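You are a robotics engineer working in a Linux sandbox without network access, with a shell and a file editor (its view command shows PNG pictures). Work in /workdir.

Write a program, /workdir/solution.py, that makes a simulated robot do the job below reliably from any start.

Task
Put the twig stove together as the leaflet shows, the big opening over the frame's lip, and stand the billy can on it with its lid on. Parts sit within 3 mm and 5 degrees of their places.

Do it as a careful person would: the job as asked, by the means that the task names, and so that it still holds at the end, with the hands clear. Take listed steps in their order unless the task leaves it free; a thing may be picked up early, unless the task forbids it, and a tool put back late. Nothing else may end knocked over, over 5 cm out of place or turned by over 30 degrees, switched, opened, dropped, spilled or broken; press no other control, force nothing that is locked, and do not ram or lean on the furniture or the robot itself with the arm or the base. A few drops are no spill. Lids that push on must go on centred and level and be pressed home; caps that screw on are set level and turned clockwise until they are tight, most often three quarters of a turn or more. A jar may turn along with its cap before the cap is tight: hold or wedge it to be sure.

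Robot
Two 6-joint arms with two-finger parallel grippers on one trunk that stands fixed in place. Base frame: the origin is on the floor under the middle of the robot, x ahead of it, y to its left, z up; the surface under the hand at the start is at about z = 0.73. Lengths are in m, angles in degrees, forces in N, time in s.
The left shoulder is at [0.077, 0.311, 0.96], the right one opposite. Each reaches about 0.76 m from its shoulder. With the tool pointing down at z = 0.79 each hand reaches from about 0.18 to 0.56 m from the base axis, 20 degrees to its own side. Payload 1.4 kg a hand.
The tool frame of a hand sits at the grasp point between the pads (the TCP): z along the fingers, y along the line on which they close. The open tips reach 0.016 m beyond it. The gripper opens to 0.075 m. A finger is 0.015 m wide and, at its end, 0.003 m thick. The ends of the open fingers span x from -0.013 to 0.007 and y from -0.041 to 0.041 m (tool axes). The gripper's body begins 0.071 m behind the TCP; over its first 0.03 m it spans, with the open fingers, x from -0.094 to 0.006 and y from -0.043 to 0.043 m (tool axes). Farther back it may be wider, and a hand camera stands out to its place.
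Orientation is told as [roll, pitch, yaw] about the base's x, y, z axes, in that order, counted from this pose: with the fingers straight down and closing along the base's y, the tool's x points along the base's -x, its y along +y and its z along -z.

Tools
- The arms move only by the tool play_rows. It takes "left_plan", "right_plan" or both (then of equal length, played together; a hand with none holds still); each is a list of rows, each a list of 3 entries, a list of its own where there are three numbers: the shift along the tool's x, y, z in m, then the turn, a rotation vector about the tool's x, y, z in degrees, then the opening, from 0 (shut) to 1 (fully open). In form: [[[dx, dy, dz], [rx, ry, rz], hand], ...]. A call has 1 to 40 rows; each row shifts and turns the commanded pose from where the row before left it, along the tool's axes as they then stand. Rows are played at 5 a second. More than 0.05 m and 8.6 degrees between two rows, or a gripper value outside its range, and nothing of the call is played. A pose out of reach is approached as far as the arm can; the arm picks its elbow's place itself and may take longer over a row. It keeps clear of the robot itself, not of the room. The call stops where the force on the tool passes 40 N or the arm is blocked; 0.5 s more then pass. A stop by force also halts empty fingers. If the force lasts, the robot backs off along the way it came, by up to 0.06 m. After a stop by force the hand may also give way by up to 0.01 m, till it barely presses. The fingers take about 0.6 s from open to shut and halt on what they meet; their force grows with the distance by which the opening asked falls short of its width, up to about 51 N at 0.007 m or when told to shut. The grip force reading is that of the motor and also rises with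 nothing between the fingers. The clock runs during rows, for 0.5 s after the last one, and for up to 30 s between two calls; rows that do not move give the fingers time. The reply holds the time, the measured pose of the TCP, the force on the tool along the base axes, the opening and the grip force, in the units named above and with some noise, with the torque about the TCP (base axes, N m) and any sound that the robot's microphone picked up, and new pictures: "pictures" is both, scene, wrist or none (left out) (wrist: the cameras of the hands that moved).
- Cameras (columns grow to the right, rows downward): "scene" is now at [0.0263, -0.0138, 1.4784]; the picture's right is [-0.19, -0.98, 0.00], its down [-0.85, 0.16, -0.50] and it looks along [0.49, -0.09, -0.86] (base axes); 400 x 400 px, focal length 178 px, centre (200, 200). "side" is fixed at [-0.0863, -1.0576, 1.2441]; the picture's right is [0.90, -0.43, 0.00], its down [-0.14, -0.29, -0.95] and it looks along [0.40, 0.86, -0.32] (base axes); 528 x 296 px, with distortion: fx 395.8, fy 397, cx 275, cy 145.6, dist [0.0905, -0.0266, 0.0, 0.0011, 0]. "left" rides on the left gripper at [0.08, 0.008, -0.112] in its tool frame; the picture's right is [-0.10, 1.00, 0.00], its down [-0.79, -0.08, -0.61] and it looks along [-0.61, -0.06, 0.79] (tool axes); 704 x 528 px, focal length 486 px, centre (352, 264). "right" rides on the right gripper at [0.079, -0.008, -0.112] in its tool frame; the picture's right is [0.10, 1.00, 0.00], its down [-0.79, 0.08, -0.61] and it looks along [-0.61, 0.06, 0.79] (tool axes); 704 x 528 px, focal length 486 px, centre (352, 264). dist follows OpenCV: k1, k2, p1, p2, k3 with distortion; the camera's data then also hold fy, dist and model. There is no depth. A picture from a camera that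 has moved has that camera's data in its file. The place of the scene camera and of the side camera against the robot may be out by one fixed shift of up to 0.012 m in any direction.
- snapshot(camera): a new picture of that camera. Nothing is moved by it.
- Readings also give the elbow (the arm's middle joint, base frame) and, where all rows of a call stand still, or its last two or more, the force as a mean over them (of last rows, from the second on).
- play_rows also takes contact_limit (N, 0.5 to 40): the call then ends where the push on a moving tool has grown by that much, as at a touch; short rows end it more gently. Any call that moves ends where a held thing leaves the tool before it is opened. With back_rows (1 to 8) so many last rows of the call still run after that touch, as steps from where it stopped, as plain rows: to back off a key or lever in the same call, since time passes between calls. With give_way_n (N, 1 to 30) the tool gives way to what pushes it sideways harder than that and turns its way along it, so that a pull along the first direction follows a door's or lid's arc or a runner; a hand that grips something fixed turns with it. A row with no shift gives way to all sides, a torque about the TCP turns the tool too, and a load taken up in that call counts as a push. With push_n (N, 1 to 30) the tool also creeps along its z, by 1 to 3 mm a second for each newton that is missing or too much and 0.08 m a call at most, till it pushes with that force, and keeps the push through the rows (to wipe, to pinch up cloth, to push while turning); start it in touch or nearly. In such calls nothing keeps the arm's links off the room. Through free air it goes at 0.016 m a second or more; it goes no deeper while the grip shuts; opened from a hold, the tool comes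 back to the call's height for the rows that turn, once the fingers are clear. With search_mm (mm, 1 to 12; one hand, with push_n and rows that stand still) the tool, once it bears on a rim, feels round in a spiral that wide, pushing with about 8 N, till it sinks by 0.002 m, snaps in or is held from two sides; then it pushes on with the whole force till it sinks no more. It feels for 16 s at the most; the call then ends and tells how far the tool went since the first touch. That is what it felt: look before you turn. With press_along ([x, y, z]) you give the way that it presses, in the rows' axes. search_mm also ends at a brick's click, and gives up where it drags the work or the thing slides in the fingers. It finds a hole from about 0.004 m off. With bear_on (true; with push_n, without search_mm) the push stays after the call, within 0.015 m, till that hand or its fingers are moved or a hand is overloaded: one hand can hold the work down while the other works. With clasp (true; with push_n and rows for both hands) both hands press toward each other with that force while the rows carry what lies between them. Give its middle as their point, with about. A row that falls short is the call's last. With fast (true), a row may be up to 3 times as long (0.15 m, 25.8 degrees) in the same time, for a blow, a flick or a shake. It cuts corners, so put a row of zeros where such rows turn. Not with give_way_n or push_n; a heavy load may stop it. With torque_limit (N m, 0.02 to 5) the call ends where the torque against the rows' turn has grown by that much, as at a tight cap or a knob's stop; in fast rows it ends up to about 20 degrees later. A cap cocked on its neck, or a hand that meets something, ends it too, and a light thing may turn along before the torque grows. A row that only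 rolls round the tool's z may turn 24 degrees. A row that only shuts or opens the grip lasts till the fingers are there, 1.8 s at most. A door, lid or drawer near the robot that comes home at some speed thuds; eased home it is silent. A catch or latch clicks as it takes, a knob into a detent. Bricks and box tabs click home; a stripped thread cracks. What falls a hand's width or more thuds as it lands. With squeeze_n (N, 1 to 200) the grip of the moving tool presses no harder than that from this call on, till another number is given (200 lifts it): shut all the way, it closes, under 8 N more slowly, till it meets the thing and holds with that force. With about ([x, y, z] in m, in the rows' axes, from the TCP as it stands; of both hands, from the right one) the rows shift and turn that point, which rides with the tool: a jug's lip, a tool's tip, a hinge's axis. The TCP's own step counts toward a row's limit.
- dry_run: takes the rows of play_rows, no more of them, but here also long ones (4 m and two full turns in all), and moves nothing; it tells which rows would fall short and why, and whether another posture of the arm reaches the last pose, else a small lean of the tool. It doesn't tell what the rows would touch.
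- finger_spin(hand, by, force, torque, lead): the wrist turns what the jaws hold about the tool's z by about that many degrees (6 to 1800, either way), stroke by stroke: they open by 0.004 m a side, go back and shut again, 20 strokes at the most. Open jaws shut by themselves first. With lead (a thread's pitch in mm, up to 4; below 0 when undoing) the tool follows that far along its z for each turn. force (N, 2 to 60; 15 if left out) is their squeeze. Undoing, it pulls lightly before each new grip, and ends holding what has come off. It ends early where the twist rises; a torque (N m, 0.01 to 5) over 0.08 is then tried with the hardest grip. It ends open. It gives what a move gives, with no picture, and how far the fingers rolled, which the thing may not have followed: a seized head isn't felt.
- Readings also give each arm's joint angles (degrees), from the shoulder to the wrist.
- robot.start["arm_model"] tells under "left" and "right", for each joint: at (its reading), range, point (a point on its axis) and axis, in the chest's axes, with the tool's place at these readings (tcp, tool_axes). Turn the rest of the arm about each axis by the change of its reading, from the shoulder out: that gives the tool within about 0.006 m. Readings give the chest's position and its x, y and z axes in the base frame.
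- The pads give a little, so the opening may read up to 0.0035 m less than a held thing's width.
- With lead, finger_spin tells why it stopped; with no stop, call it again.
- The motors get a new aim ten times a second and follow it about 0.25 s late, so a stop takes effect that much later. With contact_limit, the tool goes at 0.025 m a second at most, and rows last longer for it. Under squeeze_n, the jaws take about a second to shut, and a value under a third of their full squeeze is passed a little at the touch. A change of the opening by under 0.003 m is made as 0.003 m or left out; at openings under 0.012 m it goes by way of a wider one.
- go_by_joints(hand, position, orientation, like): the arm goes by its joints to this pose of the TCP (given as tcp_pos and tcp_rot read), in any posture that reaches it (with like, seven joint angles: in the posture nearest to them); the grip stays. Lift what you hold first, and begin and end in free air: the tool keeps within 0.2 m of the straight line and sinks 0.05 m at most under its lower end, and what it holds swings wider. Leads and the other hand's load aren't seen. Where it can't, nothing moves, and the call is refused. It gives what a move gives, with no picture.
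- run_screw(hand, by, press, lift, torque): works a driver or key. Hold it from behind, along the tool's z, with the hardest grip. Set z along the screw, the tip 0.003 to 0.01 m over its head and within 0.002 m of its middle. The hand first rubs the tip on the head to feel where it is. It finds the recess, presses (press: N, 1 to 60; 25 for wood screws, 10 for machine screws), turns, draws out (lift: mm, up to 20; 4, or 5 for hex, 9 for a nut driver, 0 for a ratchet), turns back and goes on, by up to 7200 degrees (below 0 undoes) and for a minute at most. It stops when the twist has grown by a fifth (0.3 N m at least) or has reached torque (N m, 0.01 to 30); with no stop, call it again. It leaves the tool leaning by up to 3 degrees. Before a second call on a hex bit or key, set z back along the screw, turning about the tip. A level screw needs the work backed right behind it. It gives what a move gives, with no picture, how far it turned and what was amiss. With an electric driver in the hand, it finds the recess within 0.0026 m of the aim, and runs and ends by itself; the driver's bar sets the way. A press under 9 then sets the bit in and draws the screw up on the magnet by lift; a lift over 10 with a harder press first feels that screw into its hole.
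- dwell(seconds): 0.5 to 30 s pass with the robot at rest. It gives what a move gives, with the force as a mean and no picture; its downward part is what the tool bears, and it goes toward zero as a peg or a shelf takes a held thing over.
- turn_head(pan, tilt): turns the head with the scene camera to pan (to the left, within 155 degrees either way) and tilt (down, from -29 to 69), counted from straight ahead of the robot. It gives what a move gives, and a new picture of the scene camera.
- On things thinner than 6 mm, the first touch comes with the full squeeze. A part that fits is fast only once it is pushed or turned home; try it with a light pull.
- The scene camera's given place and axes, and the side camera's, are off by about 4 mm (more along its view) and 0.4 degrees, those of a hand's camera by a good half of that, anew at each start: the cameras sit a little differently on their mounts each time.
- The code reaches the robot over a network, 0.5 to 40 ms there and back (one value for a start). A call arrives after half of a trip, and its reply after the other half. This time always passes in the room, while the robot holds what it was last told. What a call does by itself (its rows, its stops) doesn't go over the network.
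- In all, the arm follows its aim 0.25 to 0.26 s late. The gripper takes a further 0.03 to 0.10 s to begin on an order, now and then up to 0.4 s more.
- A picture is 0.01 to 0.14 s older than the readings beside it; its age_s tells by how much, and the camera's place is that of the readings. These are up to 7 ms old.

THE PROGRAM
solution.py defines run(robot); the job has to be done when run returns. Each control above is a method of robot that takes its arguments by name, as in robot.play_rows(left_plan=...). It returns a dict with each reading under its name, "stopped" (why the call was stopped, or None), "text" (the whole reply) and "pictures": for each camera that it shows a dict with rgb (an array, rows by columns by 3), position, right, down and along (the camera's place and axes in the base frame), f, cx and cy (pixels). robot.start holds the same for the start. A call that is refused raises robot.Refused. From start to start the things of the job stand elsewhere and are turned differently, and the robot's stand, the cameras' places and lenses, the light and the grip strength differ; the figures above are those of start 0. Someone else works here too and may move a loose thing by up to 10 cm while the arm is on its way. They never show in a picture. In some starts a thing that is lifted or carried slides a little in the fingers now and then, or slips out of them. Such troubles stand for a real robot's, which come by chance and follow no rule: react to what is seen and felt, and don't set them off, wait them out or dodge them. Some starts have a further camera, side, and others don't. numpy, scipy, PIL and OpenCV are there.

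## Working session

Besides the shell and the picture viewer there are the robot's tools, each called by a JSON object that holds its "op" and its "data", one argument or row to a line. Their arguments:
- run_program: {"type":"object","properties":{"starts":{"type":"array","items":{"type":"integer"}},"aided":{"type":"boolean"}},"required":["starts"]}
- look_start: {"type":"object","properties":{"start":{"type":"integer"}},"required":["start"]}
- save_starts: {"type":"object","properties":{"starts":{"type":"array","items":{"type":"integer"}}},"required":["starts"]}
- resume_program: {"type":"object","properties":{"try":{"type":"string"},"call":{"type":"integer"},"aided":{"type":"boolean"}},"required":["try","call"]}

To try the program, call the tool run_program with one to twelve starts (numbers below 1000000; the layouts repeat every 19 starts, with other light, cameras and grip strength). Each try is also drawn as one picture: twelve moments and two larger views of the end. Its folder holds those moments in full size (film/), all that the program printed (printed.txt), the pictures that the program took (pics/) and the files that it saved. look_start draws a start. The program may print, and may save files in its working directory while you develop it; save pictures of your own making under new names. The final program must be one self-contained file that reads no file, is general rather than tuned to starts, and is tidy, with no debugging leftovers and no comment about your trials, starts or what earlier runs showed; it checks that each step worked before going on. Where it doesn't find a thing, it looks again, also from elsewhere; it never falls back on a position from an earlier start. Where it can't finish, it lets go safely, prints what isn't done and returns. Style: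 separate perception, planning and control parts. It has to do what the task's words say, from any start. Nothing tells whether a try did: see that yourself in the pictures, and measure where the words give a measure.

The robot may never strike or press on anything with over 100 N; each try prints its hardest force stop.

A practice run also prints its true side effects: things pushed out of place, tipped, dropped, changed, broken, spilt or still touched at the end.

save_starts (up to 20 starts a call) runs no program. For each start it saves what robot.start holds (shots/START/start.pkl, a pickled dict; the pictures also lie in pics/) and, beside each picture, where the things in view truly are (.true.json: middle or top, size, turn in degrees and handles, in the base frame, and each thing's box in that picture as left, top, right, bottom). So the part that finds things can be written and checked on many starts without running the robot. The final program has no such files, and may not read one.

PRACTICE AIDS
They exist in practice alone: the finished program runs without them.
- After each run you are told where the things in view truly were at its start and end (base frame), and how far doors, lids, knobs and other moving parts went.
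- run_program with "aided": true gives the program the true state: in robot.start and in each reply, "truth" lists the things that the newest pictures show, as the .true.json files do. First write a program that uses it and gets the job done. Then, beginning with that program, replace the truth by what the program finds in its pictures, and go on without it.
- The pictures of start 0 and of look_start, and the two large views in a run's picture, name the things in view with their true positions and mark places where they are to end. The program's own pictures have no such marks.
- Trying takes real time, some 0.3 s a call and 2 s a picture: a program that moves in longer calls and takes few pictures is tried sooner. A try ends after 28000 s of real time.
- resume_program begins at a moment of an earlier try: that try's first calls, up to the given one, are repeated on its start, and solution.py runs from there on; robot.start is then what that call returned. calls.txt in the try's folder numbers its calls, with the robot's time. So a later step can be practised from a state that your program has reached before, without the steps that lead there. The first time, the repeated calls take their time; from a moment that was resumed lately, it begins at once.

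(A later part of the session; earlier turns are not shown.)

View /workdir/runs/041_start168/film.png

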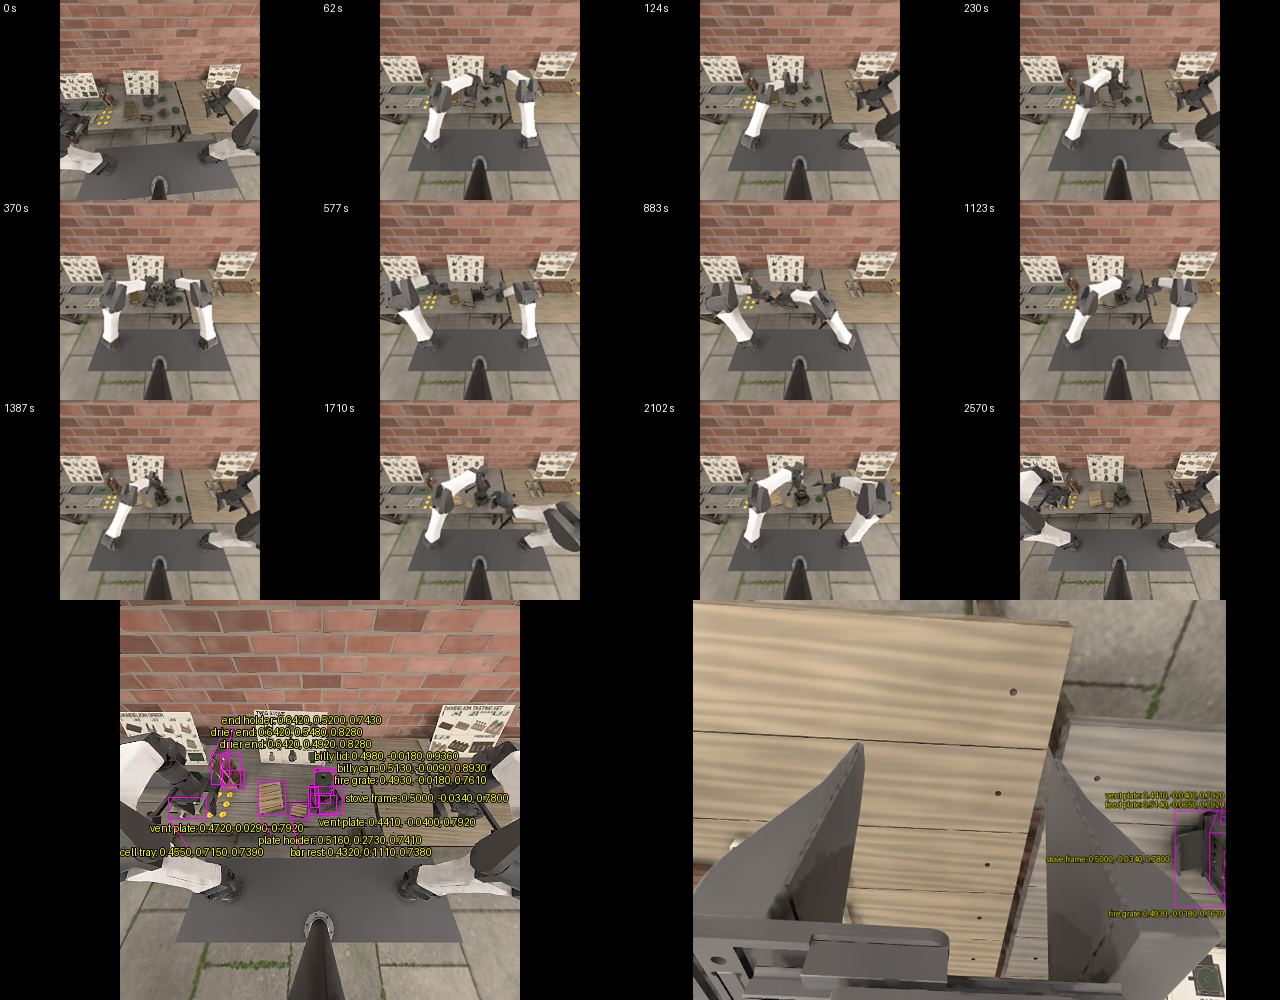

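```bash
cd /workdir; cat src/09_job.py
```

```text
# ======================================================================================================
# The job: the kit, and keeping track of it
# ======================================================================================================

# How deep a part slides in, how far the arm may lag in seating it, how near the middle it has to be set,
# how high it is let go (it settles by itself; a hand would push it aside), and its play once it is there.
BETWEEN_POSTS = Fitting(88 * MM, 8 * MM, 1.2 * MM, 1.7 * MM, spread((2, 2, 0.6), (0.7, 0.7, 2)))
IN_SLOTS = Fitting(88 * MM, 16 * MM, 4 * MM, 1.7 * MM, spread((1, 0.4, 0.8), (0.4, 0.6, 0.4)))
IN_NOTCHES = Fitting(14 * MM, 5 * MM, 1.7 * MM, 1.7 * MM, spread((2, 0.6, 0.7), (8, 0.6, 0.6)))
ON_BARS = Fitting(1.5 * MM, 2 * MM, 1.2 * MM, 2.1 * MM, spread((8, 8, 0.6), (1, 1, 10)))
IN_RIM = Fitting(7 * MM, 3 * MM, 2.5 * MM, 1.7 * MM, spread((1, 1, 0.8), (1.2, 1.2, 10)))
IN_RACK = Fitting(16 * MM, 8 * MM, 4 * MM, 1.7 * MM, spread((3, 0.6, 0.8), (2, 1, 1)))
IN_REST = IN_RACK._replace(depth=8 * MM)


class Kit:
    """The things of the job and the leaflet's steps."""

    def __init__(self):
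        self.frame = frame = Thing('frame', FRAME, Blob(IRON, 0.012, 0.062))
        self.lid = lid = Thing('lid', LID, Blob(GREEN, 0.008, 0.045))
        self.can = can = Thing('billy can', CAN, Blob(GREEN, 0.012, 0.042))
        self.rack = rack = Thing('plate holder', RACK, Blob(TAN, 0.04, 0.08))
        self.rest = rest = Thing('bar rest', REST, Blob(TAN, 0.016, 0.04))
        self.grate = grate = Thing('grate', GRATE, Blob(RUST, 0.017, 0.05))
        sheet = Blob(TAN, 0.002, 0.05)
        feed = Thing('feed plate', FEED_PLATE, sheet, rack, RACK_SLOTS[0])
        vents = [Thing('vent plate', VENT_PLATE, sheet, rack, slot) for slot in RACK_SLOTS[1:]]
        self.bars = bars = [Thing('pot bar', BAR, Blob(IRON, 0.002, 0.03), rest, slot) for slot in REST_SLOTS]
        self.things = [frame, lid, can, rack, rest, grate, feed, *vents, *bars]
        self.steps = [
            Step([grate], frame, [GRATE_SEAT], BETWEEN_POSTS),
            Step(vents, frame, VENT_SEATS, IN_SLOTS),
            Step([feed], frame, [FEED_SEAT], IN_SLOTS),
            Step(bars, frame, BAR_SEATS, IN_NOTCHES),
            Step([can], frame, [CAN_SEAT], ON_BARS),
            Step([lid], can, [LID_SEAT], IN_RIM),
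        ]

    def rank(self, part):
        return next(k for k, step in enumerate(self.steps) if part in step.parts)

    def step_of(self, part):
        return self.steps[self.rank(part)]

    def stacked(self):
        """Those of the bars, the can and the lid that lie on their bases, from the lowest up."""
        return [part for part in (*self.bars, self.can, self.lid) if part.parent is self.step_of(part).base]


class Scout:
    """Finds the things and looks at them."""

    def __init__(self, robot, world, pilot, random):
        self.robot, self.world, self.pilot, self.random = robot, world, pilot, random
        self.missed = []                                 # things that may not be where they were

    def sighting(self, arm):
        return Sighting(self.world, arm, self.pilot.drives[arm].picture())

    def _would_show(self, arm, focus):
        camera = arm.camera.pose
        shown = [len(self.world.shown(arm, camera, [thing]).points) for thing in focus if not thing.edge_on(camera)]
        return max(shown, default=0) > 3 * FEWEST_POINTS

    def expect(self, arms, focus):
        """Looks with these hands, and fails if one of the things in focus is not about where it should be."""
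        evidence = Counter()
        for arm in [arm for arm in arms if self._would_show(arm, focus)] or arms:
            evidence.update(self.sighting(arm).check(focus))
        gone = [thing for thing in evidence if evidence[thing] < 0]
        self.missed = [thing for thing in dict.fromkeys(self.missed + gone) if evidence[thing] <= 0]
        for thing in focus:
            if thing in gone or thing.root in gone:
                raise Failure(f'the {thing.name} is not where it was')

    def watch(self, helper, part, base, way_down=()):
        """Takes the free hand to where it sees a part and its base well, clear of the other arm's way."""
        planner = ViewPlanner(self.world, self.pilot.space(helper, 1.0, way_down), self.random)
        for view in planner.fitting(part, base)[:4]:
            if self.pilot.try_route(helper, view.joints, 1.0):
                return

    def view_whole(self, thing, eyes):
        """A sighting by the free hand that can best see a thing, from somewhere other than eyes."""
        views = [view for arm in self.world.arms if not self.world.held(arm)
                 for view in ViewPlanner(self.world, self.pilot.space(arm, 1.0), self.random).whole(thing, eyes)[:3]]
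        for view in sorted(views, key=lambda view: -view.worth):
            if self.pilot.try_route(view.arm, view.joints, 1.0):
                eyes.append(view.arm.camera.pose[:3, 3])
                return self.sighting(view.arm)
        raise Failure(f'no hand can look at the {thing.name}')

    def _overview(self):
        for arm in self.world.arms:
            self.pilot.park(arm)
        return self.robot.turn_head(pan=0, tilt=58)['pictures']['scene']

    def _guess(self, thing, picture, taken):
        tints = [member.blob.tint for member in self.world.family(thing)]
        self.world.lose(thing, on_bench(*likely_place(picture, thing.blob, tints, taken), 0))

    def _read_mark(self, sighting, thing):
        """Whether a picture shows a thing's lip or handle where it is expected. If elsewhere, it is taken as seen."""
        angle = sighting.mark_turn(thing)
        if angle is not None and abs(angle) > 3:
            self.world.put(thing, thing.parent, thing.local @ turn('z', angle), spread((2, 2, 0.5), (0.15, 0.15, 2)))
            sighting.follow(self.world.family(thing))
        return angle is not None and abs(angle) < 6

    def check_turn(self, thing, eyes):
        """Looks at a thing from new sides till one bears out which way it is turned; tells if one does."""
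        for _ in range(6):
            sighting = self.view_whole(thing, eyes)
            if sighting.follow(self.world.family(thing)) < 0:
                break
            if self._read_mark(sighting, thing):
                return True
        return False

    def _confirm(self, thing):
        """Whether the hand cameras find a lost thing near its guessed place, and which way it is turned.

        Unless it shows plainly and cannot be mistaken, two views have to agree.
        """
        eyes, places = [], []
        while thing.lost and len(places) < 4 and len(eyes) < len(places) + 2:
            sighting = self.view_whole(thing, eyes)
            share = sighting.search(thing)
            if share and thing.shape.mark:
                self._read_mark(sighting, thing)
                thing.lost = not self.check_turn(thing, eyes)
                break
            if share:
                agreed = any(gap(nearest_turn(thing, place), thing.pose) < 22 * MM for place in places)
                places.append(thing.pose)
                if agreed or share > SEEN_PLAINLY and not thing.shape.look_alikes:
                    thing.lost = False
                    sighting.check(self.world.family(thing))
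        return not thing.lost

    def find(self, thing, picture=None):
        """Finds a thing on the bench: the head camera tells where to look, the hand cameras make sure."""
        failed = []
        for _ in range(6):
            picture = picture or self._overview()
            others = [(other.pose[:2, 3], 1.5 * other.blob.radius) for other in self.world.things
                      if other.on_bench and not other.lost and other not in self.missed]
            self._guess(thing, picture, others + failed)
            place = thing.pose[:2, 3]
            if self._confirm(thing):
                thing.home = thing.pose if thing.home is None else thing.home
                return
            failed, picture = failed + [(place, 50 * MM)] if len(failed) < 3 else [], None
        raise Failure(f'the {thing.name} is nowhere to be seen')

    def is_at(self, thing, parent, local):
        """Whether good views show a thing about there, alone or with what it carries.

        From one side a lying sheet may look like a standing one, so for a sheet two views have to agree.
        """
        eyes, shown = [], []
        if parent is not thing.parent or local is not thing.local:
            self.world.put(thing, parent, local, spread(1, 1))
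        thing.lost = False
        self.world.loosen(thing, thing.slip)
        while len(shown) < 1 + thing.shape.sheet:
            evidence = self.view_whole(thing, eyes).check([thing]).get(thing, 0)
            shown += [thing.local] * bool(evidence > 2)
            if evidence < -2 or len(eyes) > len(shown) + 2:
                return False
        if thing.shape is CAN:
            self.check_turn(thing, eyes)
        return gap(shown[0], shown[-1]) < 4 * MM

    def measure(self, part, base, seat, play):
        """Estimates afresh how a part lies in its seat, and tells whether it shows there.

        One view may mistake a sheet's faces for each other. So unless two show it square, the median of three counts.
        """
        seat, eyes, errors = inverse(base.pose) @ nearest_turn(part, base.pose @ seat), [], []
        while len(eyes) < 5 and len(errors) < 2 + any(np.linalg.norm(error[3:]) > SQUARE for error in errors):
            self.world.put(part, base, seat, play)
            if self.view_whole(part, eyes).check([base, part]).get(part, 0) > 10:
                errors.append(motion_between(seat, part.local))
        self.world.put(part, base, seat @ twist(np.median(errors or [np.zeros(6)], 0)), NUDGED)
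        return bool(errors)

    def _free_slots(self, part):
        slots = REST_SLOTS if part.shape is BAR else RACK_SLOTS
        return [(part.holder, slot) for slot in slots
                if all(gap(nearest_turn(other, part.holder.pose @ slot), other.pose) > 15 * MM
                       for other in self.world.family(part.holder)[1:])]

    def find_fallen(self, part, places):
        """Finds a plate or a bar at one of places or fallen near where it was last, from more and more views."""
        spot, eyes, search = part.pose[:2, 3], [], FallenSheet(self.world, part, self.random)
        area, places = Thing(part.name, FALL_AREA, None), places + self._free_slots(part)
        area.local = on_bench(*spot, 0)
        for views, needed in ((4, 55), (2, 45), (2, 22)):
            for _ in range(views):
                sighting = self.view_whole(area, eyes)
                sighting.check([])
                search.add(sighting)
            merit, parent, local = search.likeliest(spot, places)
            places.append((parent, local))
            if merit > needed:
                self.world.put(part, parent, local, spread(2, 2))
                part.lost = False
                return
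        raise Failure(f'the {part.name} is nowhere to be seen')

    def find_in_hand(self, part):
        """Finds how a part sits in the fingers, where it may have slid or swung round. Two views have to agree."""
        eyes, shown, part.lost = [], 0, True
        self.world.loosen(part, part.slip)
        for view in range(8):
            sighting = self.view_whole(part, eyes) if view else self.sighting(part.parent.parent)
            sighting.check([])
            as_expected = sighting.search_hand(part)
            shown = shown if as_expected is None else shown * as_expected + 1
            if shown == 2:
                part.lost = False
                return
        raise Failure(f'the {part.name} does not show in the hand')

    def relocate(self, thing, places=()):
        """Looks for a missed thing in its hand, or at these places, which are (parent, pose), and then on the bench."""
        last_seen = thing.pose
        if thing.in_hand:
            self.find_in_hand(thing)
        elif not any(self.is_at(thing, parent, local) for parent, local in places):
            self.world.lose(thing, last_seen)
            if thing.shape.sheet:
                self.find_fallen(thing, places)
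            else:
                self.find(thing)
        self.missed = [other for other in self.missed if other is not thing]

    def survey(self):
        """Finds the whole kit and marks off its patch of the bench."""
        if self.pilot.patch is None:
            for arm in self.world.arms:
                self.pilot.drives[arm].travel([PARKED[arm.side]])
        picture, taken = self._overview(), []
        loose = [thing for thing in self.world.things if thing.on_bench]
        for thing in loose:
            self._guess(thing, picture, taken)
            taken.append((thing.pose[:2, 3], 1.5 * thing.blob.radius))
        circle = np.column_stack([np.cos(np.arange(16) * np.pi / 8), np.sin(np.arange(16) * np.pi / 8)])
        self.pilot.patch = Patch([place + 0.8 * radius * circle for place, radius in taken])
        for thing in loose:
            self.find(thing, picture)
        outlines = []
        for thing, (place, _) in zip(loose, taken):
            back = place - thing.pose[:2, 3]
            moved_left = 45 * MM < np.linalg.norm(back) < 130 * MM and back[1] < 0 < place[1]
            outline = np.vstack([apply(member.pose, member.shape.skeleton) for member in self.world.family(thing)])
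            outlines.append(outline + (0, back[1] * moved_left, 0))
        bare_to = free_to_the_left(picture, np.vstack(outlines))
        self.pilot.patch = Patch([outline[:, :2] for outline in outlines], bare_to)


# ======================================================================================================
# The job: handling the parts
# ======================================================================================================

SQUARE = 1.8 * DEG
LIGHT_PUSH = 5.5 * MM                                    # lag of the arm at the mouth of a seat
HANDLE_PLAY = 5 * MM
PUT_DOWN = spread((4, 4, 0.5), (0.15, 0.15, 4))


def splayed(seat, degrees):
    """A plate's seat, tipped so that the foot stands out."""
    outward = np.append(seat[:2, 3], 0) / np.linalg.norm(seat[:2, 3])
    tipping = Rotation.from_rotvec(degrees * DEG * np.cross(outward, (0, 0, 1))).as_matrix()
    return pose(tipping @ seat[:3, :3], seat[:3, 3] + degrees * 2 * MM * outward)


class Fitter:
    """Takes up parts and seats them, looking before and after each move."""

    def __init__(self, world, pilot, scout):
        self.world, self.pilot, self.scout, self.drives = world, pilot, scout, pilot.drives

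    def approach(self, arm, part, start, opening):
        """Takes the tool to a pose (the part's axes) just short of a part, correcting it by what its camera sees."""
        self.pilot.hover(arm, raised(part.pose @ start, -30 * MM), 30 * MM, opening)
        for _ in range(4):
            self.scout.expect([arm], [part])
< truncated lines 294-433 >
        part.grip = rescue.held
        drive.rise(RESCUE_LIFT)

    def hand_over(self, arm, part, handover):
        """Offers a held sheet in mid air, and has the other hand look at it and take it."""
        taker, options = self.world.other(arm), GRIPS[part.shape]
        self.pilot.travel(arm, handover.posture, 0.0)
        self.scout.relocate(part)
        start, drive = backed_off(part.pose @ handover.grip, 40 * MM), self.drives[taker]
        joints, slack = taker.solve(start)
        if slack < 0 or not self.pilot.try_route(taker, joints, 0.4):
            raise Failure(f'the {taker.side} hand cannot get to the {part.name}')
        drive.settle(start, taker.tool, 1.5 * MM)
        if not (drive.arrive(part.pose @ handover.grip) and drive.shut(options.widths)):
            drive.back_out(0.4)
            raise Failure(f'the {taker.side} hand did not get hold of the {part.name}')
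        self.world.pinch(taker, part, handover.grip)
        self.scout.missed.append(part)
        self.drives[arm].back_out(self.drives[arm].width / FULL_OPENING + 0.3)


# ======================================================================================================
# The job: the leaflet's steps in order
# ======================================================================================================

PLACE_TOLERANCE, TURN_TOLERANCE = 3 * MM, 4.5 * DEG
NUDGED = spread(1, 0.5)
PATIENCE = 48                                            # rounds that seat nothing more


def attempt(action, *arguments):
    try:
        action(*arguments)
    except Failure as failure:
        print(f'Setback: {failure}.')


class Builder:
    """Decides what the job needs next, and has it done."""

    def __init__(self, robot):
        self.kit, random = Kit(), np.random.default_rng(0)
        arms = [Arm(side, reading(robot.start, side), robot.start['pictures'][side]) for side in (LEFT, RIGHT)]
        self.world = World(arms, self.kit.things)
        self.pilot = Pilot(robot, self.world, random)
        self.scout = Scout(robot, self.world, self.pilot, random)
        self.fitter = Fitter(self.world, self.pilot, self.scout)
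        self.seats, self.rejections = {}, Counter()
        self.planner, self.inspected = None, False

    def open_steps(self):
        """What is left of each step."""
        steps = [step._replace(parts=[part for part in step.parts if part not in self.seats],
                               seats=[seat for seat in step.seats
                                      if not any(seat is self.seats.get(part) for part in step.parts)])
                 for step in self.kit.steps]
        return [step for step in steps if step.parts]

    def seat_of(self, part):
        """The seat that a part sits in, if any.

        To allow for the cameras' errors it asks for more than the task does, until a part has failed three times.
        """
        step, lenient = self.kit.step_of(part), self.rejections[part] >= 3
        wanted = step.fitting.leeway + (1.1 if part in self.seats else 0.6) * MM
        for seat in step.seats * (part.parent is step.base):
            error = seat_error(part, step.base, seat)
            offset, angle = np.linalg.norm(error.reshape(2, 3), axis=1)
            snug = offset < wanted and angle < 2 * SQUARE
            if offset < PLACE_TOLERANCE and angle < TURN_TOLERANCE and (snug or lenient):
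                return seat
        return None

    def judge(self, part):
        """Notes whether a part is seated, and tells so."""
        self.seats[part] = self.seat_of(part)
        if self.seats[part] is None:
            del self.seats[part]
            self.rejections[part] += 1
        return part in self.seats

    def examine(self, part):
        """Judges a part that has been set on its base; before it fails, it is looked at from other sides."""
        eyes = []
        while len(eyes) < 2 and self.seat_of(part) is None:
            self.world.loosen(part, NUDGED)
            self.scout.view_whole(part, eyes).check([part.parent, part])
        return self.judge(part)

    def check_bars(self):
        """Whether the bars, which easily tip in their notches, still sit well. The can may hide them."""
        kit = self.kit
        for bar in [bar for bar in kit.bars if bar in self.seats]:
            shows = self.scout.measure(bar, kit.frame, self.seats[bar], IN_NOTCHES.play)
            if not shows and kit.can not in kit.stacked():
                self.scout.missed.append(bar)
            self.judge(bar)
        return all(bar in self.seats and bar not in self.scout.missed for bar in kit.bars)

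    def likely_places(self, thing):
        """Where to look first for a missed thing, as (parent, pose): where it was, and a seat or slot near there."""
        places = [(step.base, seat) for step in self.kit.steps if thing in step.parts for seat in step.seats]
        places += [(thing.holder, thing.home)] * bool(thing.holder)
        near = [(parent, local) for parent, local in places
                if np.linalg.norm((parent.pose @ local - thing.pose)[:2, 3]) < 25 * MM]
        return near if thing.lost else [(thing.parent, thing.local), *near]

    def recover(self):
        """Finds again what has slipped out of a hand or has been missed."""
        for drive in self.pilot.drives.values():
            part = drive.dropped
            if part:
                self.world.lose(part, part.pose)
                self.scout.missed.insert(0, part)
                self.fitter.let_go(drive.arm, part)
        while self.scout.missed:
            thing = min(self.scout.missed, key=lambda thing: thing.root is not thing)
            self.scout.relocate(thing, self.likely_places(thing))
            if thing in self.seats or any(thing in step.parts and thing.parent is step.base for step in self.kit.steps):
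                self.judge(thing)

    def needed_stroke(self, steps):
        """The shift of a thing on the bench that the arms need to reach what is left, if they need one.

        While the frame is without plates it is easily moved, so then its site has to suit all steps well.
        """
        planner, kit, scene = self.planner, self.kit, self.world.scene()
        early = len(self.world.family(kit.frame)) <= 2 and not any(part.in_hand for part in steps[0].parts)
        if planner.rehearse(steps if early else steps[:1], scene) >= (GOOD if early else USABLE):
            return None

        def ease(imagined):
            return min((planner.ease(plate, imagined, 9) for plate in self.world.family(kit.rack)[1:]), default=AMPLE)

        stroke = planner.better_place(kit.rack, ease, scene) if ease(scene) < GOOD else None
        if stroke:
            return stroke
        movable = [thing for thing in (kit.rest, kit.lid, kit.can, kit.grate) if thing.on_bench]
        for ahead in (steps, steps[:1]):
            now = planner.rehearse(ahead, scene)
            if now >= GOOD:
                return None
            merit, stroke = SitePlanner(planner, kit.frame, ahead, scene).plan(scene, movable)
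            if max(merit, now) > USABLE:
                return stroke if merit > now + STROKE_COST else None
        return None

    def pass_on(self, arm, steps):
        """Gives a held sheet to the other hand, if possible in a grip that suits one of these steps."""
        part = self.world.held(arm)
        handover = RescuePlanner(self.planner, self.pilot.random).handover(arm, part, steps, self.world.scene())
        if handover is None:
            self.scout.missed.append(part)
            raise Failure(f'the {part.name} cannot be passed to the other hand')
        self.fitter.hand_over(arm, part, handover)

    def put_back(self, arm, instead=()):
        """Returns what a hand holds to its holder, or to the bench.

        If its grip does not allow that, the other hand takes it; for one of the steps in instead, if it can.
        """
        part, scene = self.world.held(arm), self.world.scene()
        if part.holder:
            step = Step([part], part.holder, [part.home], IN_RACK if part.holder is self.kit.rack else IN_REST)
            move = self.planner.moves(step, scene)[0]
            if move.merit > 0:
                return self.fitter.place(arm, part, step, move.seat)
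            return self.pass_on(arm, [*instead, step])
        merit, place = self.planner.free_place(arm, part, inverse(part.local), scene)
        if merit < 0:
            raise Failure(f'there is no room to put the {part.name} down')
        return self.fitter.set_down(arm, part, place)

    def take_off(self, part):
        """Takes a part off what it is on, in a grip that need not suit its seat."""
        scene, picks = self.world.scene(), []
        for arm in self.world.arms:
            tools, merit = self.planner.picks(arm, part, scene)
            for k in np.argsort(-merit)[:3]:
                putting = AMPLE if part.holder else self.planner.free_place(arm, part, tools[k], scene)[0]
                picks.append((min(merit[k], putting), arm, tools[k]))
        merit, arm, grip = max(picks, key=lambda pick: pick[0], default=(-1, None, None))
        if merit < 0:
            raise Failure(f'no arm can take the {part.name} off')
        self.seats.pop(part, None)
        self.fitter.pick(arm, part, grip)

    def fetch(self, move):
        """Takes up a part. Before the can goes on the bars, and once it is off them, they are checked."""
        can = self.kit.can
        from_bars = move.part is can and can in self.kit.stacked()
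        if move.part is not can or from_bars or self.check_bars():
            self.fitter.pick(move.arm, move.part, move.grip)
        if from_bars:
            self.check_bars()

    def next_move(self, step, scene):
        """Of a step's moves the one to make first: a part in hand, one that sits badly, then the farthest seat."""
        def urgency(move):
            far = (step.base.pose @ move.seat)[:2, 3].sum()
            return move.part not in scene, move.merit > 0, move.part.parent is step.base, far

        return max(self.planner.moves(step, scene), key=urgency)

    def bring(self, step, scene):
        """Brings one of a step's parts a stage nearer to its seat: within reach, into a hand, or in."""
        move = self.next_move(step, scene)
        part = move.part
        stroke = self.planner.nearer_place(move, step, scene) if move.merit < GOOD and part.on_bench else None
        if stroke:
            self.fitter.slide(stroke)
        elif move.merit >= 0 and not part.in_hand:
            self.fetch(move)
        elif move.merit >= 0:
            self.inspected = False
            self.fitter.place(move.arm, part, step, move.seat)
            if not self.examine(part):
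                raise Failure(f'the {part.name} is not seated')
        elif part.in_hand:
            self.put_back(next(arm for arm in self.world.arms if self.world.held(arm)))
        elif part.holder and self.planner.needs_both_hands(part, step, scene):
            self.take_off(part)
        else:
            self.scout.missed += [step.base.root, part.root, part]
            raise Failure(f'no arm can take the {part.name} to its place')

    def work_on(self, steps):
        """Does the next thing that the first of the open steps needs, beginning with what stands in its way."""
        step, scene = steps[0], self.world.scene()
        for arm in self.world.arms:
            if self.world.held(arm) not in [None, *step.parts]:
                return self.put_back(arm)
        for part in reversed(self.kit.stacked()):
            if self.kit.rank(part) > self.kit.rank(step.parts[0]):
                return self.take_off(part)
        for arm in self.world.arms:
            part = self.world.held(arm)
            if part and part.shape.sheet and self.planner.moves(step._replace(parts=[part]), scene)[0].merit < 0:
                change_grip = self.pass_on if self.planner.needs_both_hands(part, step, scene) else self.put_back
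                return change_grip(arm, [step])
        for part in step.parts:
            if part.fallen and not any(other.in_hand for other in step.parts):
                rescue = RescuePlanner(self.planner, self.pilot.random).rescue(part, scene)
                if rescue.merit > 0:
                    return self.fitter.take_up(part, rescue)
        step = step._replace(parts=[part for part in step.parts if not part.fallen])
        if not step.parts:
            self.scout.missed += steps[0].parts
            raise Failure('no hand can take up what has fallen')
        stroke = self.needed_stroke([step, *steps[1:]])
        return self.fitter.slide(stroke) if stroke else self.bring(step, scene)

    def inspect(self):
        """Looks over the bars and what stands on them, with the hands off."""
        kit, parts = self.kit, [part for part in (self.kit.can, self.kit.lid) if part in self.seats]
        for arm in self.world.arms:
            self.scout.watch(arm, kit.can, kit.frame)
        for part in parts:
            self.world.loosen(part, NUDGED)
        for _ in range(2):
            self.scout.expect(self.world.arms, [kit.frame, *parts])
        if kit.lid not in parts:
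            self.scout.check_turn(kit.can, [])
        for part in parts:
            self.examine(part)
        self.check_bars()
        self.inspected = True

    def advance(self):
        """Does the next thing that the job needs."""
        if self.planner is None:
            self.scout.survey()
            self.planner = BenchPlanner(self.world, self.pilot.patch)
        self.recover()
        if self.kit.can in self.seats and not self.inspected and not any(thing.in_hand for thing in self.kit.things):
            self.inspect()
        elif self.open_steps():
            self.work_on(self.open_steps())

    def build(self):
        """Works till the stove has passed its inspection, or till many rounds have seated nothing more."""
        most_seated, idle_rounds = 0, 0
        while (self.open_steps() or not self.inspected) and idle_rounds < PATIENCE:
            attempt(self.advance)
            idle_rounds = 0 if len(self.seats) > most_seated else idle_rounds + 1
            most_seated = max(most_seated, len(self.seats))

    def leave(self):
        """Empties the hands, takes them clear and tells what is not done."""
        for way, arm in itertools.product([self.put_back] * 3 + [self.fitter.release], self.world.arms):
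            if self.world.held(arm):
                attempt(way, arm)
        for arm in self.world.arms:
            attempt(self.pilot.park, arm)
        missing = [part.name for step in self.open_steps() for part in step.parts]
        if missing:
            print('Not done; not in place:', ', '.join(missing) + '.')
        else:
            print('The stove is built.' if self.inspected else 'The stove is built, but its last check is not done.')


def run(robot):
    builder = Builder(robot)
    builder.build()
    builder.leave()
```

```bash
cd /workdir; wc -l src/*; cat src/03_shapes.py; cat dev/hook.py; ls dev
```

```text
   114 src/01_geometry.py
   114 src/02_kinematics.py
   207 src/03_shapes.py
   191 src/04_vision.py
    57 src/05_survey.py
   359 src/06_world.py
   120 src/06x_fallen.py
   550 src/07_plan.py
   123 src/07x_rescue.py
   254 src/08_control.py
   738 src/09_job.py
  2827 total

# ======================================================================================================
# The kit: shapes (in mm here, in m once built) and the places that the leaflet shows
# ======================================================================================================

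Mark = namedtuple('Mark', 'shape turns rest')


class Shape:
    """A thing's edges for the cameras, and its bulk for sight lines and clearance."""

    def __init__(self, symmetry=1, sheet=False):
        self.symmetry, self.sheet, self.mark = symmetry, sheet, None
        self.look_alikes = []                            # other poses in which it shows much the same edges
        self.points, self.directions = np.zeros((0, 3)), np.zeros((0, 3))
        self.boxes, self.rounds = np.zeros((0, 3, 2)), []

    def edges(self, corners, closed=False):
        corners = np.array(list(corners) + list(corners[:1]) * closed, float) * MM
        for a, b in zip(corners, corners[1:]):
            length = np.linalg.norm(b - a)
            count = max(1, round(length / (3 * MM)))
            self.points = np.vstack([self.points, a + (b - a) * (np.arange(count)[:, None] + 0.5) / count])
            self.directions = np.vstack([self.directions, np.tile((b - a) / length, (count, 1))])

    def circle(self, centre, radius, axes=(0, 1)):
        angles = np.linspace(0, 2 * np.pi, max(12, round(2 * radius)), endpoint=False)[:, None]
        u, v = np.eye(3)[list(axes)]
        outward, along = np.cos(angles) * u + np.sin(angles) * v, np.cos(angles) * v - np.sin(angles) * u
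        self.points = np.vstack([self.points, (centre + radius * outward) * MM])
        self.directions = np.vstack([self.directions, along])

    def bulk(self, x, y, z):
        self.boxes = np.vstack([self.boxes, np.sort([[x, y, z]]) * MM])

    def box(self, x, y, z):
        self.bulk(x, y, z)
        plan = [(x[0], y[0]), (x[1], y[0]), (x[1], y[1]), (x[0], y[1])]
        for height in z:
            self.edges([(*corner, height) for corner in plan], closed=True)
        for corner in plan:
            self.edges([(*corner, height) for height in z])

    def round_bulk(self, radius, z, hollow=False):
        self.rounds.append((radius * MM, z[0] * MM, z[1] * MM, hollow))

    def cylinder(self, radius, z, hollow=False):
        self.round_bulk(radius, z, hollow)
        for height in z:
            self.circle((0, 0, height), radius)

    def marked_box(self, x, y, z, turns):
        """Adds the one box that tells which of so many turns an otherwise regular thing has."""
        self.mark = Mark(Shape(), turns, copy.copy(self))
        self.mark.shape.box(x, y, z)
        self.box(x, y, z)

    def outline(self, eye):
        """Edge points and their directions, with the flanks of round parts as seen from eye."""
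        points, directions = [self.points], [self.directions]
        for radius, low, high, _ in self.rounds:
            heights = np.arange(low + 3 * MM, high - 2 * MM, 2 * MM)[:, None]
            half = np.arccos(radius / max(np.hypot(*eye[:2]), radius))
            for angle in np.arctan2(eye[1], eye[0]) + np.array([-half, half]):
                points.append(radius * np.array([np.cos(angle), np.sin(angle), 0]) + heights * (0, 0, 1))
                directions.append(0 * heights + (0, 0, 1))
        return np.vstack(points), np.vstack(directions)

    @property
    def middle(self):
        """The pose of a sheet's middle."""
        return shift(*self.boxes[0].mean(1))

    @property
    def half(self):
        """Half a sheet's width, thickness and height."""
        return np.diff(self.boxes[0]).ravel() / 2

    def edge_on(self, eye):
        """Whether eye sees too little of a sheet's face to tell its pose."""
        return self.sheet and abs(eye[1]) < 0.2 * np.linalg.norm(eye - self.points.mean(0))

    def hides(self, eye, points):
        """Which points the shape hides from eye."""
        rays = eye - points
        rays[abs(rays) < 1e-9] = 1e-9
        inside = 0.1 * MM
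        low = (self.boxes[:, :, 0] + inside - points[:, None]) / rays[:, None]
        high = (self.boxes[:, :, 1] - inside - points[:, None]) / rays[:, None]
        enter, leave = np.minimum(low, high).max(2), np.maximum(low, high).min(2)
        hidden = ((enter < leave) & (leave > 0) & (enter < 1)).any(1)
        for radius, bottom, top, hollow in self.rounds:
            square = (rays[:, :2] ** 2).sum(1)
            middle = -(rays[:, :2] * points[:, :2]).sum(1) / square
            reach = middle ** 2 - ((points[:, :2] ** 2).sum(1) - (radius - inside) ** 2) / square
            walls = middle + np.sqrt(np.maximum(reach, 0)) * [[-1], [1]]
            ends = np.sort(([[bottom + inside], [top - inside]] - points[:, 2]) / rays[:, 2], 0)
            if hollow:
                met = ((walls > np.maximum(ends[0], 0)) & (walls < np.minimum(ends[1], 1))).any(0)
            else:
                met = np.maximum(np.maximum(walls[0], ends[0]), 0) < np.minimum(np.minimum(walls[1], ends[1]), 1)
            hidden |= met & (reach > 0)
        return hidden

    def distance(self, points):
        """Distance of points from the bulk, below 0 inside it."""
        beyond = [np.maximum(box[:, 0] - points, points - box[:, 1]) for box in self.boxes]
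        for radius, bottom, top, hollow in self.rounds:
            outside = np.hypot(points[..., 0], points[..., 1]) - radius
            beyond.append(np.stack([np.maximum(outside, -outside - 3 * MM) if hollow else outside,
                                    np.maximum(bottom - points[..., 2], points[..., 2] - top)], -1))
        return np.min([np.linalg.norm(np.maximum(b, 0), axis=-1) + np.minimum(b.max(-1), 0) for b in beyond], 0)

    def skeleton(self):
        """Edge points that lie about 16 mm apart."""
        cells = np.round(self.points / (16 * MM))
        outer_first = np.argsort(-np.linalg.norm(self.points - self.points.mean(0), axis=1))
        return self.points[outer_first[np.unique(cells[outer_first], axis=0, return_index=True)[1]]]


def frame_shape():
    shape = Shape()
    shape.box((-62, 62), (-62, 62), (8, 12))
    for a, b in itertools.product((-1, 1), repeat=2):
        shape.bulk((45 * a, 59 * a), (45 * b, 59 * b), (12, 99))
        for x, y in ((59, 59), (59, 45), (45, 59), (45, 45), (45, 50.6), (45, 53.4), (50.6, 45), (53.4, 45)):
            shape.edges([(a * x, b * y, 14), (a * x, b * y, 96)])
        for z in (12, 100):
            shape.edges([(45 * a, 59 * b, z), (59 * a, 59 * b, z), (59 * a, 45 * b, z)])
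    shape.marked_box((-39, 39), (-98, -95), (8, 19.5), turns=4)
    shape.bulk((-39, 39), (-98, -62), (8, 10))
    for x, z in itertools.product((-39, 39), (8, 10)):
        shape.edges([(x, -95, z), (x, -62, z)])
    return shape


def grate_shape():
    shape = Shape(symmetry=2)
    for y in range(-39, 40, 13):
        shape.box((-49, 49), (y - 4, y + 4), (15, 17.5))
    for x in (-41.5, 41.5):
        shape.box((x - 1.5, x + 1.5), (-49, 49), (0, 15))
    shape.box((-3.1, 3.1), (-13, 13), (17.5, 37.6))
    return shape


def plate_shape(feed):
    shape = Shape(symmetry=2, sheet=True)
    notch = ((-4, 100), (-1.7, 97.5), (-1.7, 92), (1.7, 92), (1.7, 97.5), (4, 100))
    top = [] if feed else [(middle + x, z) for middle in (-24, 24) for x, z in notch]
    for y in (-1, 1):
        shape.edges([(x, y, z) for x, z in [(-49.5, 0), (-49.5, 100), *top, (49.5, 100), (49.5, 0)]], closed=True)
        for x, z in itertools.product(range(-32, 33, 16), (11,) if feed else (11, 78)):
            shape.circle((x, y, z), 3.7, axes=(0, 2))
        for a, b in [((-25, 30), (25, 30)), ((-25, 74), (25, 74)), ((-30, 35), (-30, 69)), ((30, 35), (30, 69))] * feed:
            shape.edges([(a[0], y, a[1]), (b[0], y, b[1])])
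    shape.bulk((-49.5, 49.5), (-1, 1), (0, 100))
    return shape


def bar_shape():
    shape = Shape(symmetry=2, sheet=True)
    half = [(55, 0), (58, -6), (64, -6), (64, 24)]
    for y in (-1, 1):
        shape.edges([(x, y, z) for x, z in half + [(-x, z) for x, z in half[::-1]]], closed=True)
    shape.bulk((-64, 64), (-1, 1), (0, 24))
    return shape


def can_shape():
    shape = Shape()
    shape.cylinder(44, (2, 68), hollow=True)
    shape.round_bulk(43.5, (1, 3))
    for z in (3, 68):
        shape.circle((0, 0, z), 41.1)
    shape.marked_box((44, 84.8), (-6.5, 6.5), (46.5, 55.8), turns=24)
    return shape


def lid_shape():
    shape = Shape(symmetry=0)
    for radius, heights in ((40.2, (0.4, 7)), (44.75, (7.1, 9.8)), (6.8, (10, 18)), (9.7, (18, 29.6))):
        shape.cylinder(radius, heights)
    return shape


def block_shape(width, depth, height, symmetry):
    shape = Shape(symmetry)
    shape.box((-width / 2, width / 2), (-depth / 2, depth / 2), (0, height))
    return shape


FRAME, GRATE, BAR, CAN, LID = frame_shape(), grate_shape(), bar_shape(), can_shape(), lid_shape()
FEED_PLATE, VENT_PLATE = plate_shape(feed=True), plate_shape(feed=False)
RACK, REST = block_shape(124.8, 189.4, 22, symmetry=1), block_shape(80, 70, 15.6, symmetry=2)

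RACK_SLOTS = [shift(0, y * MM, 6 * MM) @ turn('x', 2.4) for y in (-75, -25, 25, 75)]
RACK.look_alikes = [shift(0, y * MM) @ turn('z', angle) for y in (0, -50, 50) for angle in (0, 180)][1:]
REST_SLOTS = [shift(0, y * MM, 7.6 * MM) for y in (-21, 21)]

GRATE_SEAT = shift(z=12 * MM)
FEED_SEAT, *VENT_SEATS = (turn('z', angle) @ shift(0, -52 * MM, 12 * MM) for angle in (0, 90, 180, 270))
BAR_SEATS = [shift(0, y * MM, 104 * MM) for y in (-24, 24)]
CAN_SEAT = shift(z=128 * MM)
LID_SEAT = shift(z=61 * MM)



# ---- development hook (not part of the final program) ----
import pickle, time, traceback
np.set_printoptions(suppress=True, precision=1, linewidth=200)
LOG = []; T0 = time.time(); DEPTH = [0]; TRUTH = [None]; MOVES = []; NPIC = [0]
TRACE = open('trace.txt', 'w'); _print = print
def say(*a): _print('%4.0f' % (time.time() - T0), ' ' * DEPTH[0], *a, file=TRACE, flush=True)
def print(*a): _print(*a); _print(*a, file=TRACE, flush=True)
def tilt_of(a): return np.arccos(np.clip(a[2, 2], -1, 1)) / DEG
def show(x):
    if isinstance(x, Thing): return x.name
    if isinstance(x, Arm): return x.side
    if isinstance(x, Stroke): return f'{x.thing.name} by {x.arm.side}/{x.handle.name} m{x.merit:.0f} d{(x.goal - x.thing.pose)[:2, 3] / MM} r{yaw_of(inverse(x.thing.pose) @ x.goal):.0f}'
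    if isinstance(x, float): return '%.1f' % (x * 1000)
    if isinstance(x, np.ndarray) and x.shape == (4, 4): return 'tilt%.0f' % (180 - tilt_of(x)) if x[2, 2] < 0 else 'at%s' % (x[:3, 3] / MM).round()
    return ''
def traced(cls, name, after=None):
    f = getattr(cls, name)
    def g(self, *a, **k):
        say(name, *[show(x) for x in a]); DEPTH[0] += 1
        try:
            r = f(self, *a, **k)
            if after: after(self, r, *a)
            return r
        finally: DEPTH[0] -= 1
    setattr(cls, name, g)
def true_err(part, base, seat):
    names = {'frame': 'stove frame', 'grate': 'fire grate', 'lid': 'billy lid'}; off = {'frame': (0, -18, 50), 'billy can': (20.5, 0, 34), 'grate': (0, 0, 18.8), 'lid': (0, 0, 15), 'pot bar': (0, 0, 9)}
    def tp(t):
        c = [x for x in TRUTH[0] or [] if x['name'] == names.get(t.name, t.name)]
        if not c: return None
        x = min(c, key=lambda x: np.linalg.norm(x['centre'] - apply(t.pose, np.array(off.get(t.name, (0, 0, 50))) * MM)))
        return shift(*x['centre']) @ turn('z', x['yaw']) @ shift(*(-MM * np.array(off.get(t.name, (0, 0, 50))))), x['tilt']
    p, b = tp(part), tp(base)
    if p is None or b is None: return ''
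    l = inverse(b[0] @ seat) @ p[0]; return f'TRUE {l[:3, 3] / MM} yaw {(yaw_of(l) + 90) % 180 - 90:.0f} tilt {p[1]}'
def err(self, r, arm, part, base, seat, *a):
    e = seat_error(part, base, seat); say('= err', e[:3] / MM, e[3:] / DEG, true_err(part, base, seat), [x['tilt'] for x in TRUTH[0] or [] if x['name'] == 'pot bar'] if part.shape.rounds else '')
traced(Scout, 'find'); traced(Pilot, 'hover'); traced(Scout, 'relocate'); traced(Builder, 'put_back'); traced(Builder, 'take_off'); traced(Builder, 'leave')
traced(Builder, 'inspect', lambda s, r: [err(s, r, None, p, s.kit.step_of(p).base, q) for p, q in list(s.seats.items())])
_b = World.bed
def b(self, part, base, seat, play):
    r = _b(self, part, base, seat, play); say('bed', r, seat_error(part, base, seat)[:3] / MM); return r
World.bed = b
_sf = Drive.set_fingers
def sf(self, o):
    _sf(self, o)
    if not o: say('width %.1f' % (self.width / MM))
Drive.set_fingers = sf
for n in ('pick', 'slide', 'grasp'): traced(Fitter, n)
traced(Fitter, 'place', lambda s, r, arm, part, step, seat: err(s, r, arm, part, step.base, seat))
traced(Fitter, 'align'); traced(Fitter, 'seat')
_hs = Fitter.height_seen
def hs(self, part, base, seat):
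    r = _hs(self, part, base, seat); err(self, r, None, part, base, seat); return r
Fitter.height_seen = hs
_si = Sighting.__init__
def si(self, world, arm, picture):
    _si(self, world, arm, picture); NPIC[0] += 1
    self.rec = dict(n=NPIC[0], side=arm.side, openings=[a.opening for a in world.arms], pic={**picture, 'rgb': cv2.imencode('.jpg', picture['rgb'], [1, 93])[1]}, opening=arm.opening, mount=arm.mount, fits=[], truth=TRUTH[0], t=time.time() - T0); LOG.append(self.rec); keep(self)
def keep(self):
    w = self.world
    self.rec.update(cam=self.arm.camera.pose, poses=[(t.name, t.pose, t.root.lost) for t in w.things], joints=[a.joints for a in w.arms], errors=[a.errors for a in w.arms], tools=[a.tool.pose for a in w.arms])
Sighting.__init__ = si
_m = Photo.match; LAST = []
def m(self, members, guesses, cov, blocked):
    r = _m(self, members, guesses, cov, blocked); LAST.append(r); return r
Photo.match = m
def spied(name):
    f = getattr(Sighting, name)
    def g(self, x):
        LAST.clear(); t = x[0] if isinstance(x, list) else x; was = self._in_camera(t); r = f(self, x); keep(self)
        if LAST:
            d = motion_between(was, self._in_camera(t))
            self.rec['fits'].append(f"{t.name.split()[-1]}{'*' if isinstance(x, list) and len(x) > 1 else ''}:" + '/'.join('%.2f' % q.share for q in LAST) + f"n{LAST[0].count}" + (f' d{np.linalg.norm(d[:3]) / MM:.1f},{np.linalg.norm(d[3:]) / DEG:.1f}' if name != 'mark_turn' and r is not None and (r > 0 or name == 'search_hand') else f' ({r and round(float(r), 1)})'))
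            if name != 'follow': say('#%d' % self.rec['n'], self.arm.side[0], name, self.rec['fits'][-1])
        return r
    setattr(Sighting, name, g)
for n in ('follow', 'search', 'mark_turn', 'search_hand'): spied(n)
_c = Sighting.check
def c(self, focus):
    r = _c(self, focus); say('#%d' % self.rec['n'], self.arm.side[0], ' | '.join(self.rec['fits'])); return r
Sighting.check = c
_s = Drive.settle
def s(self, goal, body, tol, tries=6):
    n = len(MOVES); r = _s(self, goal, body, tol, tries)
    if len(MOVES) > n: say('settle', len(MOVES) - n, 'moves -> %.1f' % (r / MM))
    return r
Drive.settle = s
_d = Drive.sink
def d(self, seat, body, low, stride, push):
    out = []; g = self.glide
    def gl(goal, b, touching=False): g(goal, b, touching); out.append('%.1f,%.1f,%.1f/%.1f' % (*((inverse(seat) @ b.pose)[:3, 3] / MM), (b.pose[2, 3] - goal[2, 3]) / MM))
    self.glide = gl; was = (inverse(seat) @ body.pose)[:3, 3] / MM
    try: return _d(self, seat, body, low, stride, push)
    finally: del self.glide; say('sink from', was, 'to %.0f:' % (low / MM), *out)
Drive.sink = d
_t = Drive._trim
def t_(self, wanted):
    _t(self, wanted)
    if not self.bias.any(): say('!! rebase', (wanted - self.arm.joints) / DEG)
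Drive._trim = t_
_dr = Drive.drag
def dr(self, goal, body):
    _dr(self, goal, body); m = motion_between(goal, body.pose); say('dragged', m[:3] / MM, m[3:] / DEG)
Drive.drag = dr
_f = Drive.follow
def f(self, path, pace, touching=False):
    b = dict(side=self.arm.side, q0=self.arm.read, c0=backward(self.arm.side, self.command)[0], aim=path[-1] - self.arm.error_at(path[-1]), n=len(path), touching=touching, lag=self.bias, held=bool(self.world.held(self.arm)))
    _f(self, path, pace, touching); MOVES.append(dict(b, q1=self.arm.read, c1=backward(self.arm.side, self.command)[0], pic=NPIC[0], reply=REPLY[0]))
Drive.follow = f
REPLY = [None]
class Spy:
    def __init__(self, robot): self.r = robot; self.start = robot.start; self.Refused = robot.Refused
    def __getattr__(self, n):
        def g(**k):
            r = getattr(self.r, n)(**k)
            if r.get('truth'):
                old = {x['name']: x['centre'] for x in TRUTH[0] or []}; TRUTH[0] = r['truth']
                for x in r['truth']:
                    if x['name'] in ('stove frame', 'plate holder', 'bar rest') and x['name'] in old and np.linalg.norm(np.subtract(old[x['name']], x['centre'])) > .0025: say('TRUE move of', x['name'], np.subtract(x['centre'], old[x['name']]) / MM, x['yaw'])
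            if n == 'play_rows': REPLY[0] = {a: b for a, b in r.items() if a not in ('pictures', 'truth', 'text')}
            if n == 'turn_head': LOG.append(dict(head=r['pictures']['scene']))
            if r.get('stopped'): say('TEXT', r['text'][:600].replace('\n', ' / '))
            if r.get('stopped') or 'sound' in r.get('text', '') or 'heard' in r.get('text', ''): say('!!', r.get('stopped'), [l for l in r['text'].split('\n') if 'sound' in l or 'heard' in l])
            return r
        return g
_run = run
def run(robot):
    try: _run(Spy(robot))
    except StopIteration: pass
    except Exception: print(traceback.format_exc()[-900:])
    finally: say('end'); pickle.dump((LOG, MOVES), open('log.pkl', 'wb'))

_adv = Builder.advance
def adv(self):
    try: _adv(self)
    finally: pickle.dump((LOG, MOVES), open('log.pkl', 'wb'))
Builder.advance = adv
traced(Scout, 'find_fallen', lambda s, r, part, *a: say('found', show(part.pose @ part.shape.middle), 'slope %.0f' % (np.arccos(abs(part.pose[2, 1])) / DEG), show(part.parent), true_sheets(part)))
def true_sheets(part): return [(x['centre'], x['tilt']) for x in TRUTH[0] or [] if x['name'] == part.name]
_tu = Fitter.take_up
def tu(self, part, r):
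    say('take_up', part.name, r.arm.side, 'm%.0f' % r.merit, 'grip', r.grip[:3, 3] / MM, r.grip[:3, 2], 'tool z', (part.pose @ r.grip)[:3, 2], 'open %.0f' % (r.options.opening * 75)); DEPTH[0] += 1
    try: _tu(self, part, r)
    finally: DEPTH[0] -= 1; say('after take_up: width %.1f' % (self.drives[r.arm].width / MM), true_sheets(part))
Fitter.take_up = tu
traced(Fitter, 'hand_over', lambda s, r, arm, part, h: say('handed', h.grip[:3, 3] / MM, h.grip[:3, 2]))
_lk = FallenSheet.likeliest
def lk(self, *a):
    r = _lk(self, *a); say('likeliest %.0f' % r[0]); return r
FallenSheet.likeliest = lk
_ar = Drive.arrive
def ar(self, goal):
    r = _ar(self, goal); say('arrive', r, motion_between(goal, self.arm.tool.pose)[:3] / MM); return r
Drive.arrive = ar
def ms(self, r, part, base, seat, play):
    say('measured', r); err(self, r, None, part, base, seat)
traced(Scout, 'measure', ms)
b1.py
b2.py
b3.py
b4.py
base0.py
bl.py
bt.py
c1.py
cal.py
cfg.json
dry.py
dv.py
e.py
e1.py
e2.py
e3.py
e4.py
e5.py
e6.py
e7.py
e8.py
ed.py
end040.txt
end041.txt
endchk.py
endtab.py
f1.py
fake.py
fs.py
g1.py
g2.py
g3.py
hook.py
hook2.py
hook3.py
id1.py
id1s.py
id2.py
id2s.py
kin.py
kin0.py
kin_inc.py
l1.py
lay.py
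lib.py
look_inc.py
m1.py
m2.py
m3.py
m4.py
mods.py
mont.py
mv.py
o1.txt
o2.txt
p1.py
p2.py
p3.py
p4.py
pt.py
pv.py
q1.py
q2.py
rb.py
rs.py
s.sh
show.py
sr.py
st.py
t.py
t1.py
t10.py
t11.py
t12.py
t13.py
t14.py
t15.py
t16.py
t17.py
t18.py
t2.py
t3.py
t4.py
t5.py
t6.py
t7.py
t8.py
t9.py
u0.py
u1.py
u2.py
u3.py
u4.py
u5.py
u6.py
u7.py
vis0.py
w1.py
w10.py
w11.py
w12.py
w2.py
w3.py
w4.py
w5.py
w6.py
w7.py
w8.py
w9.py
x1.py
z1.py
z2.py
```

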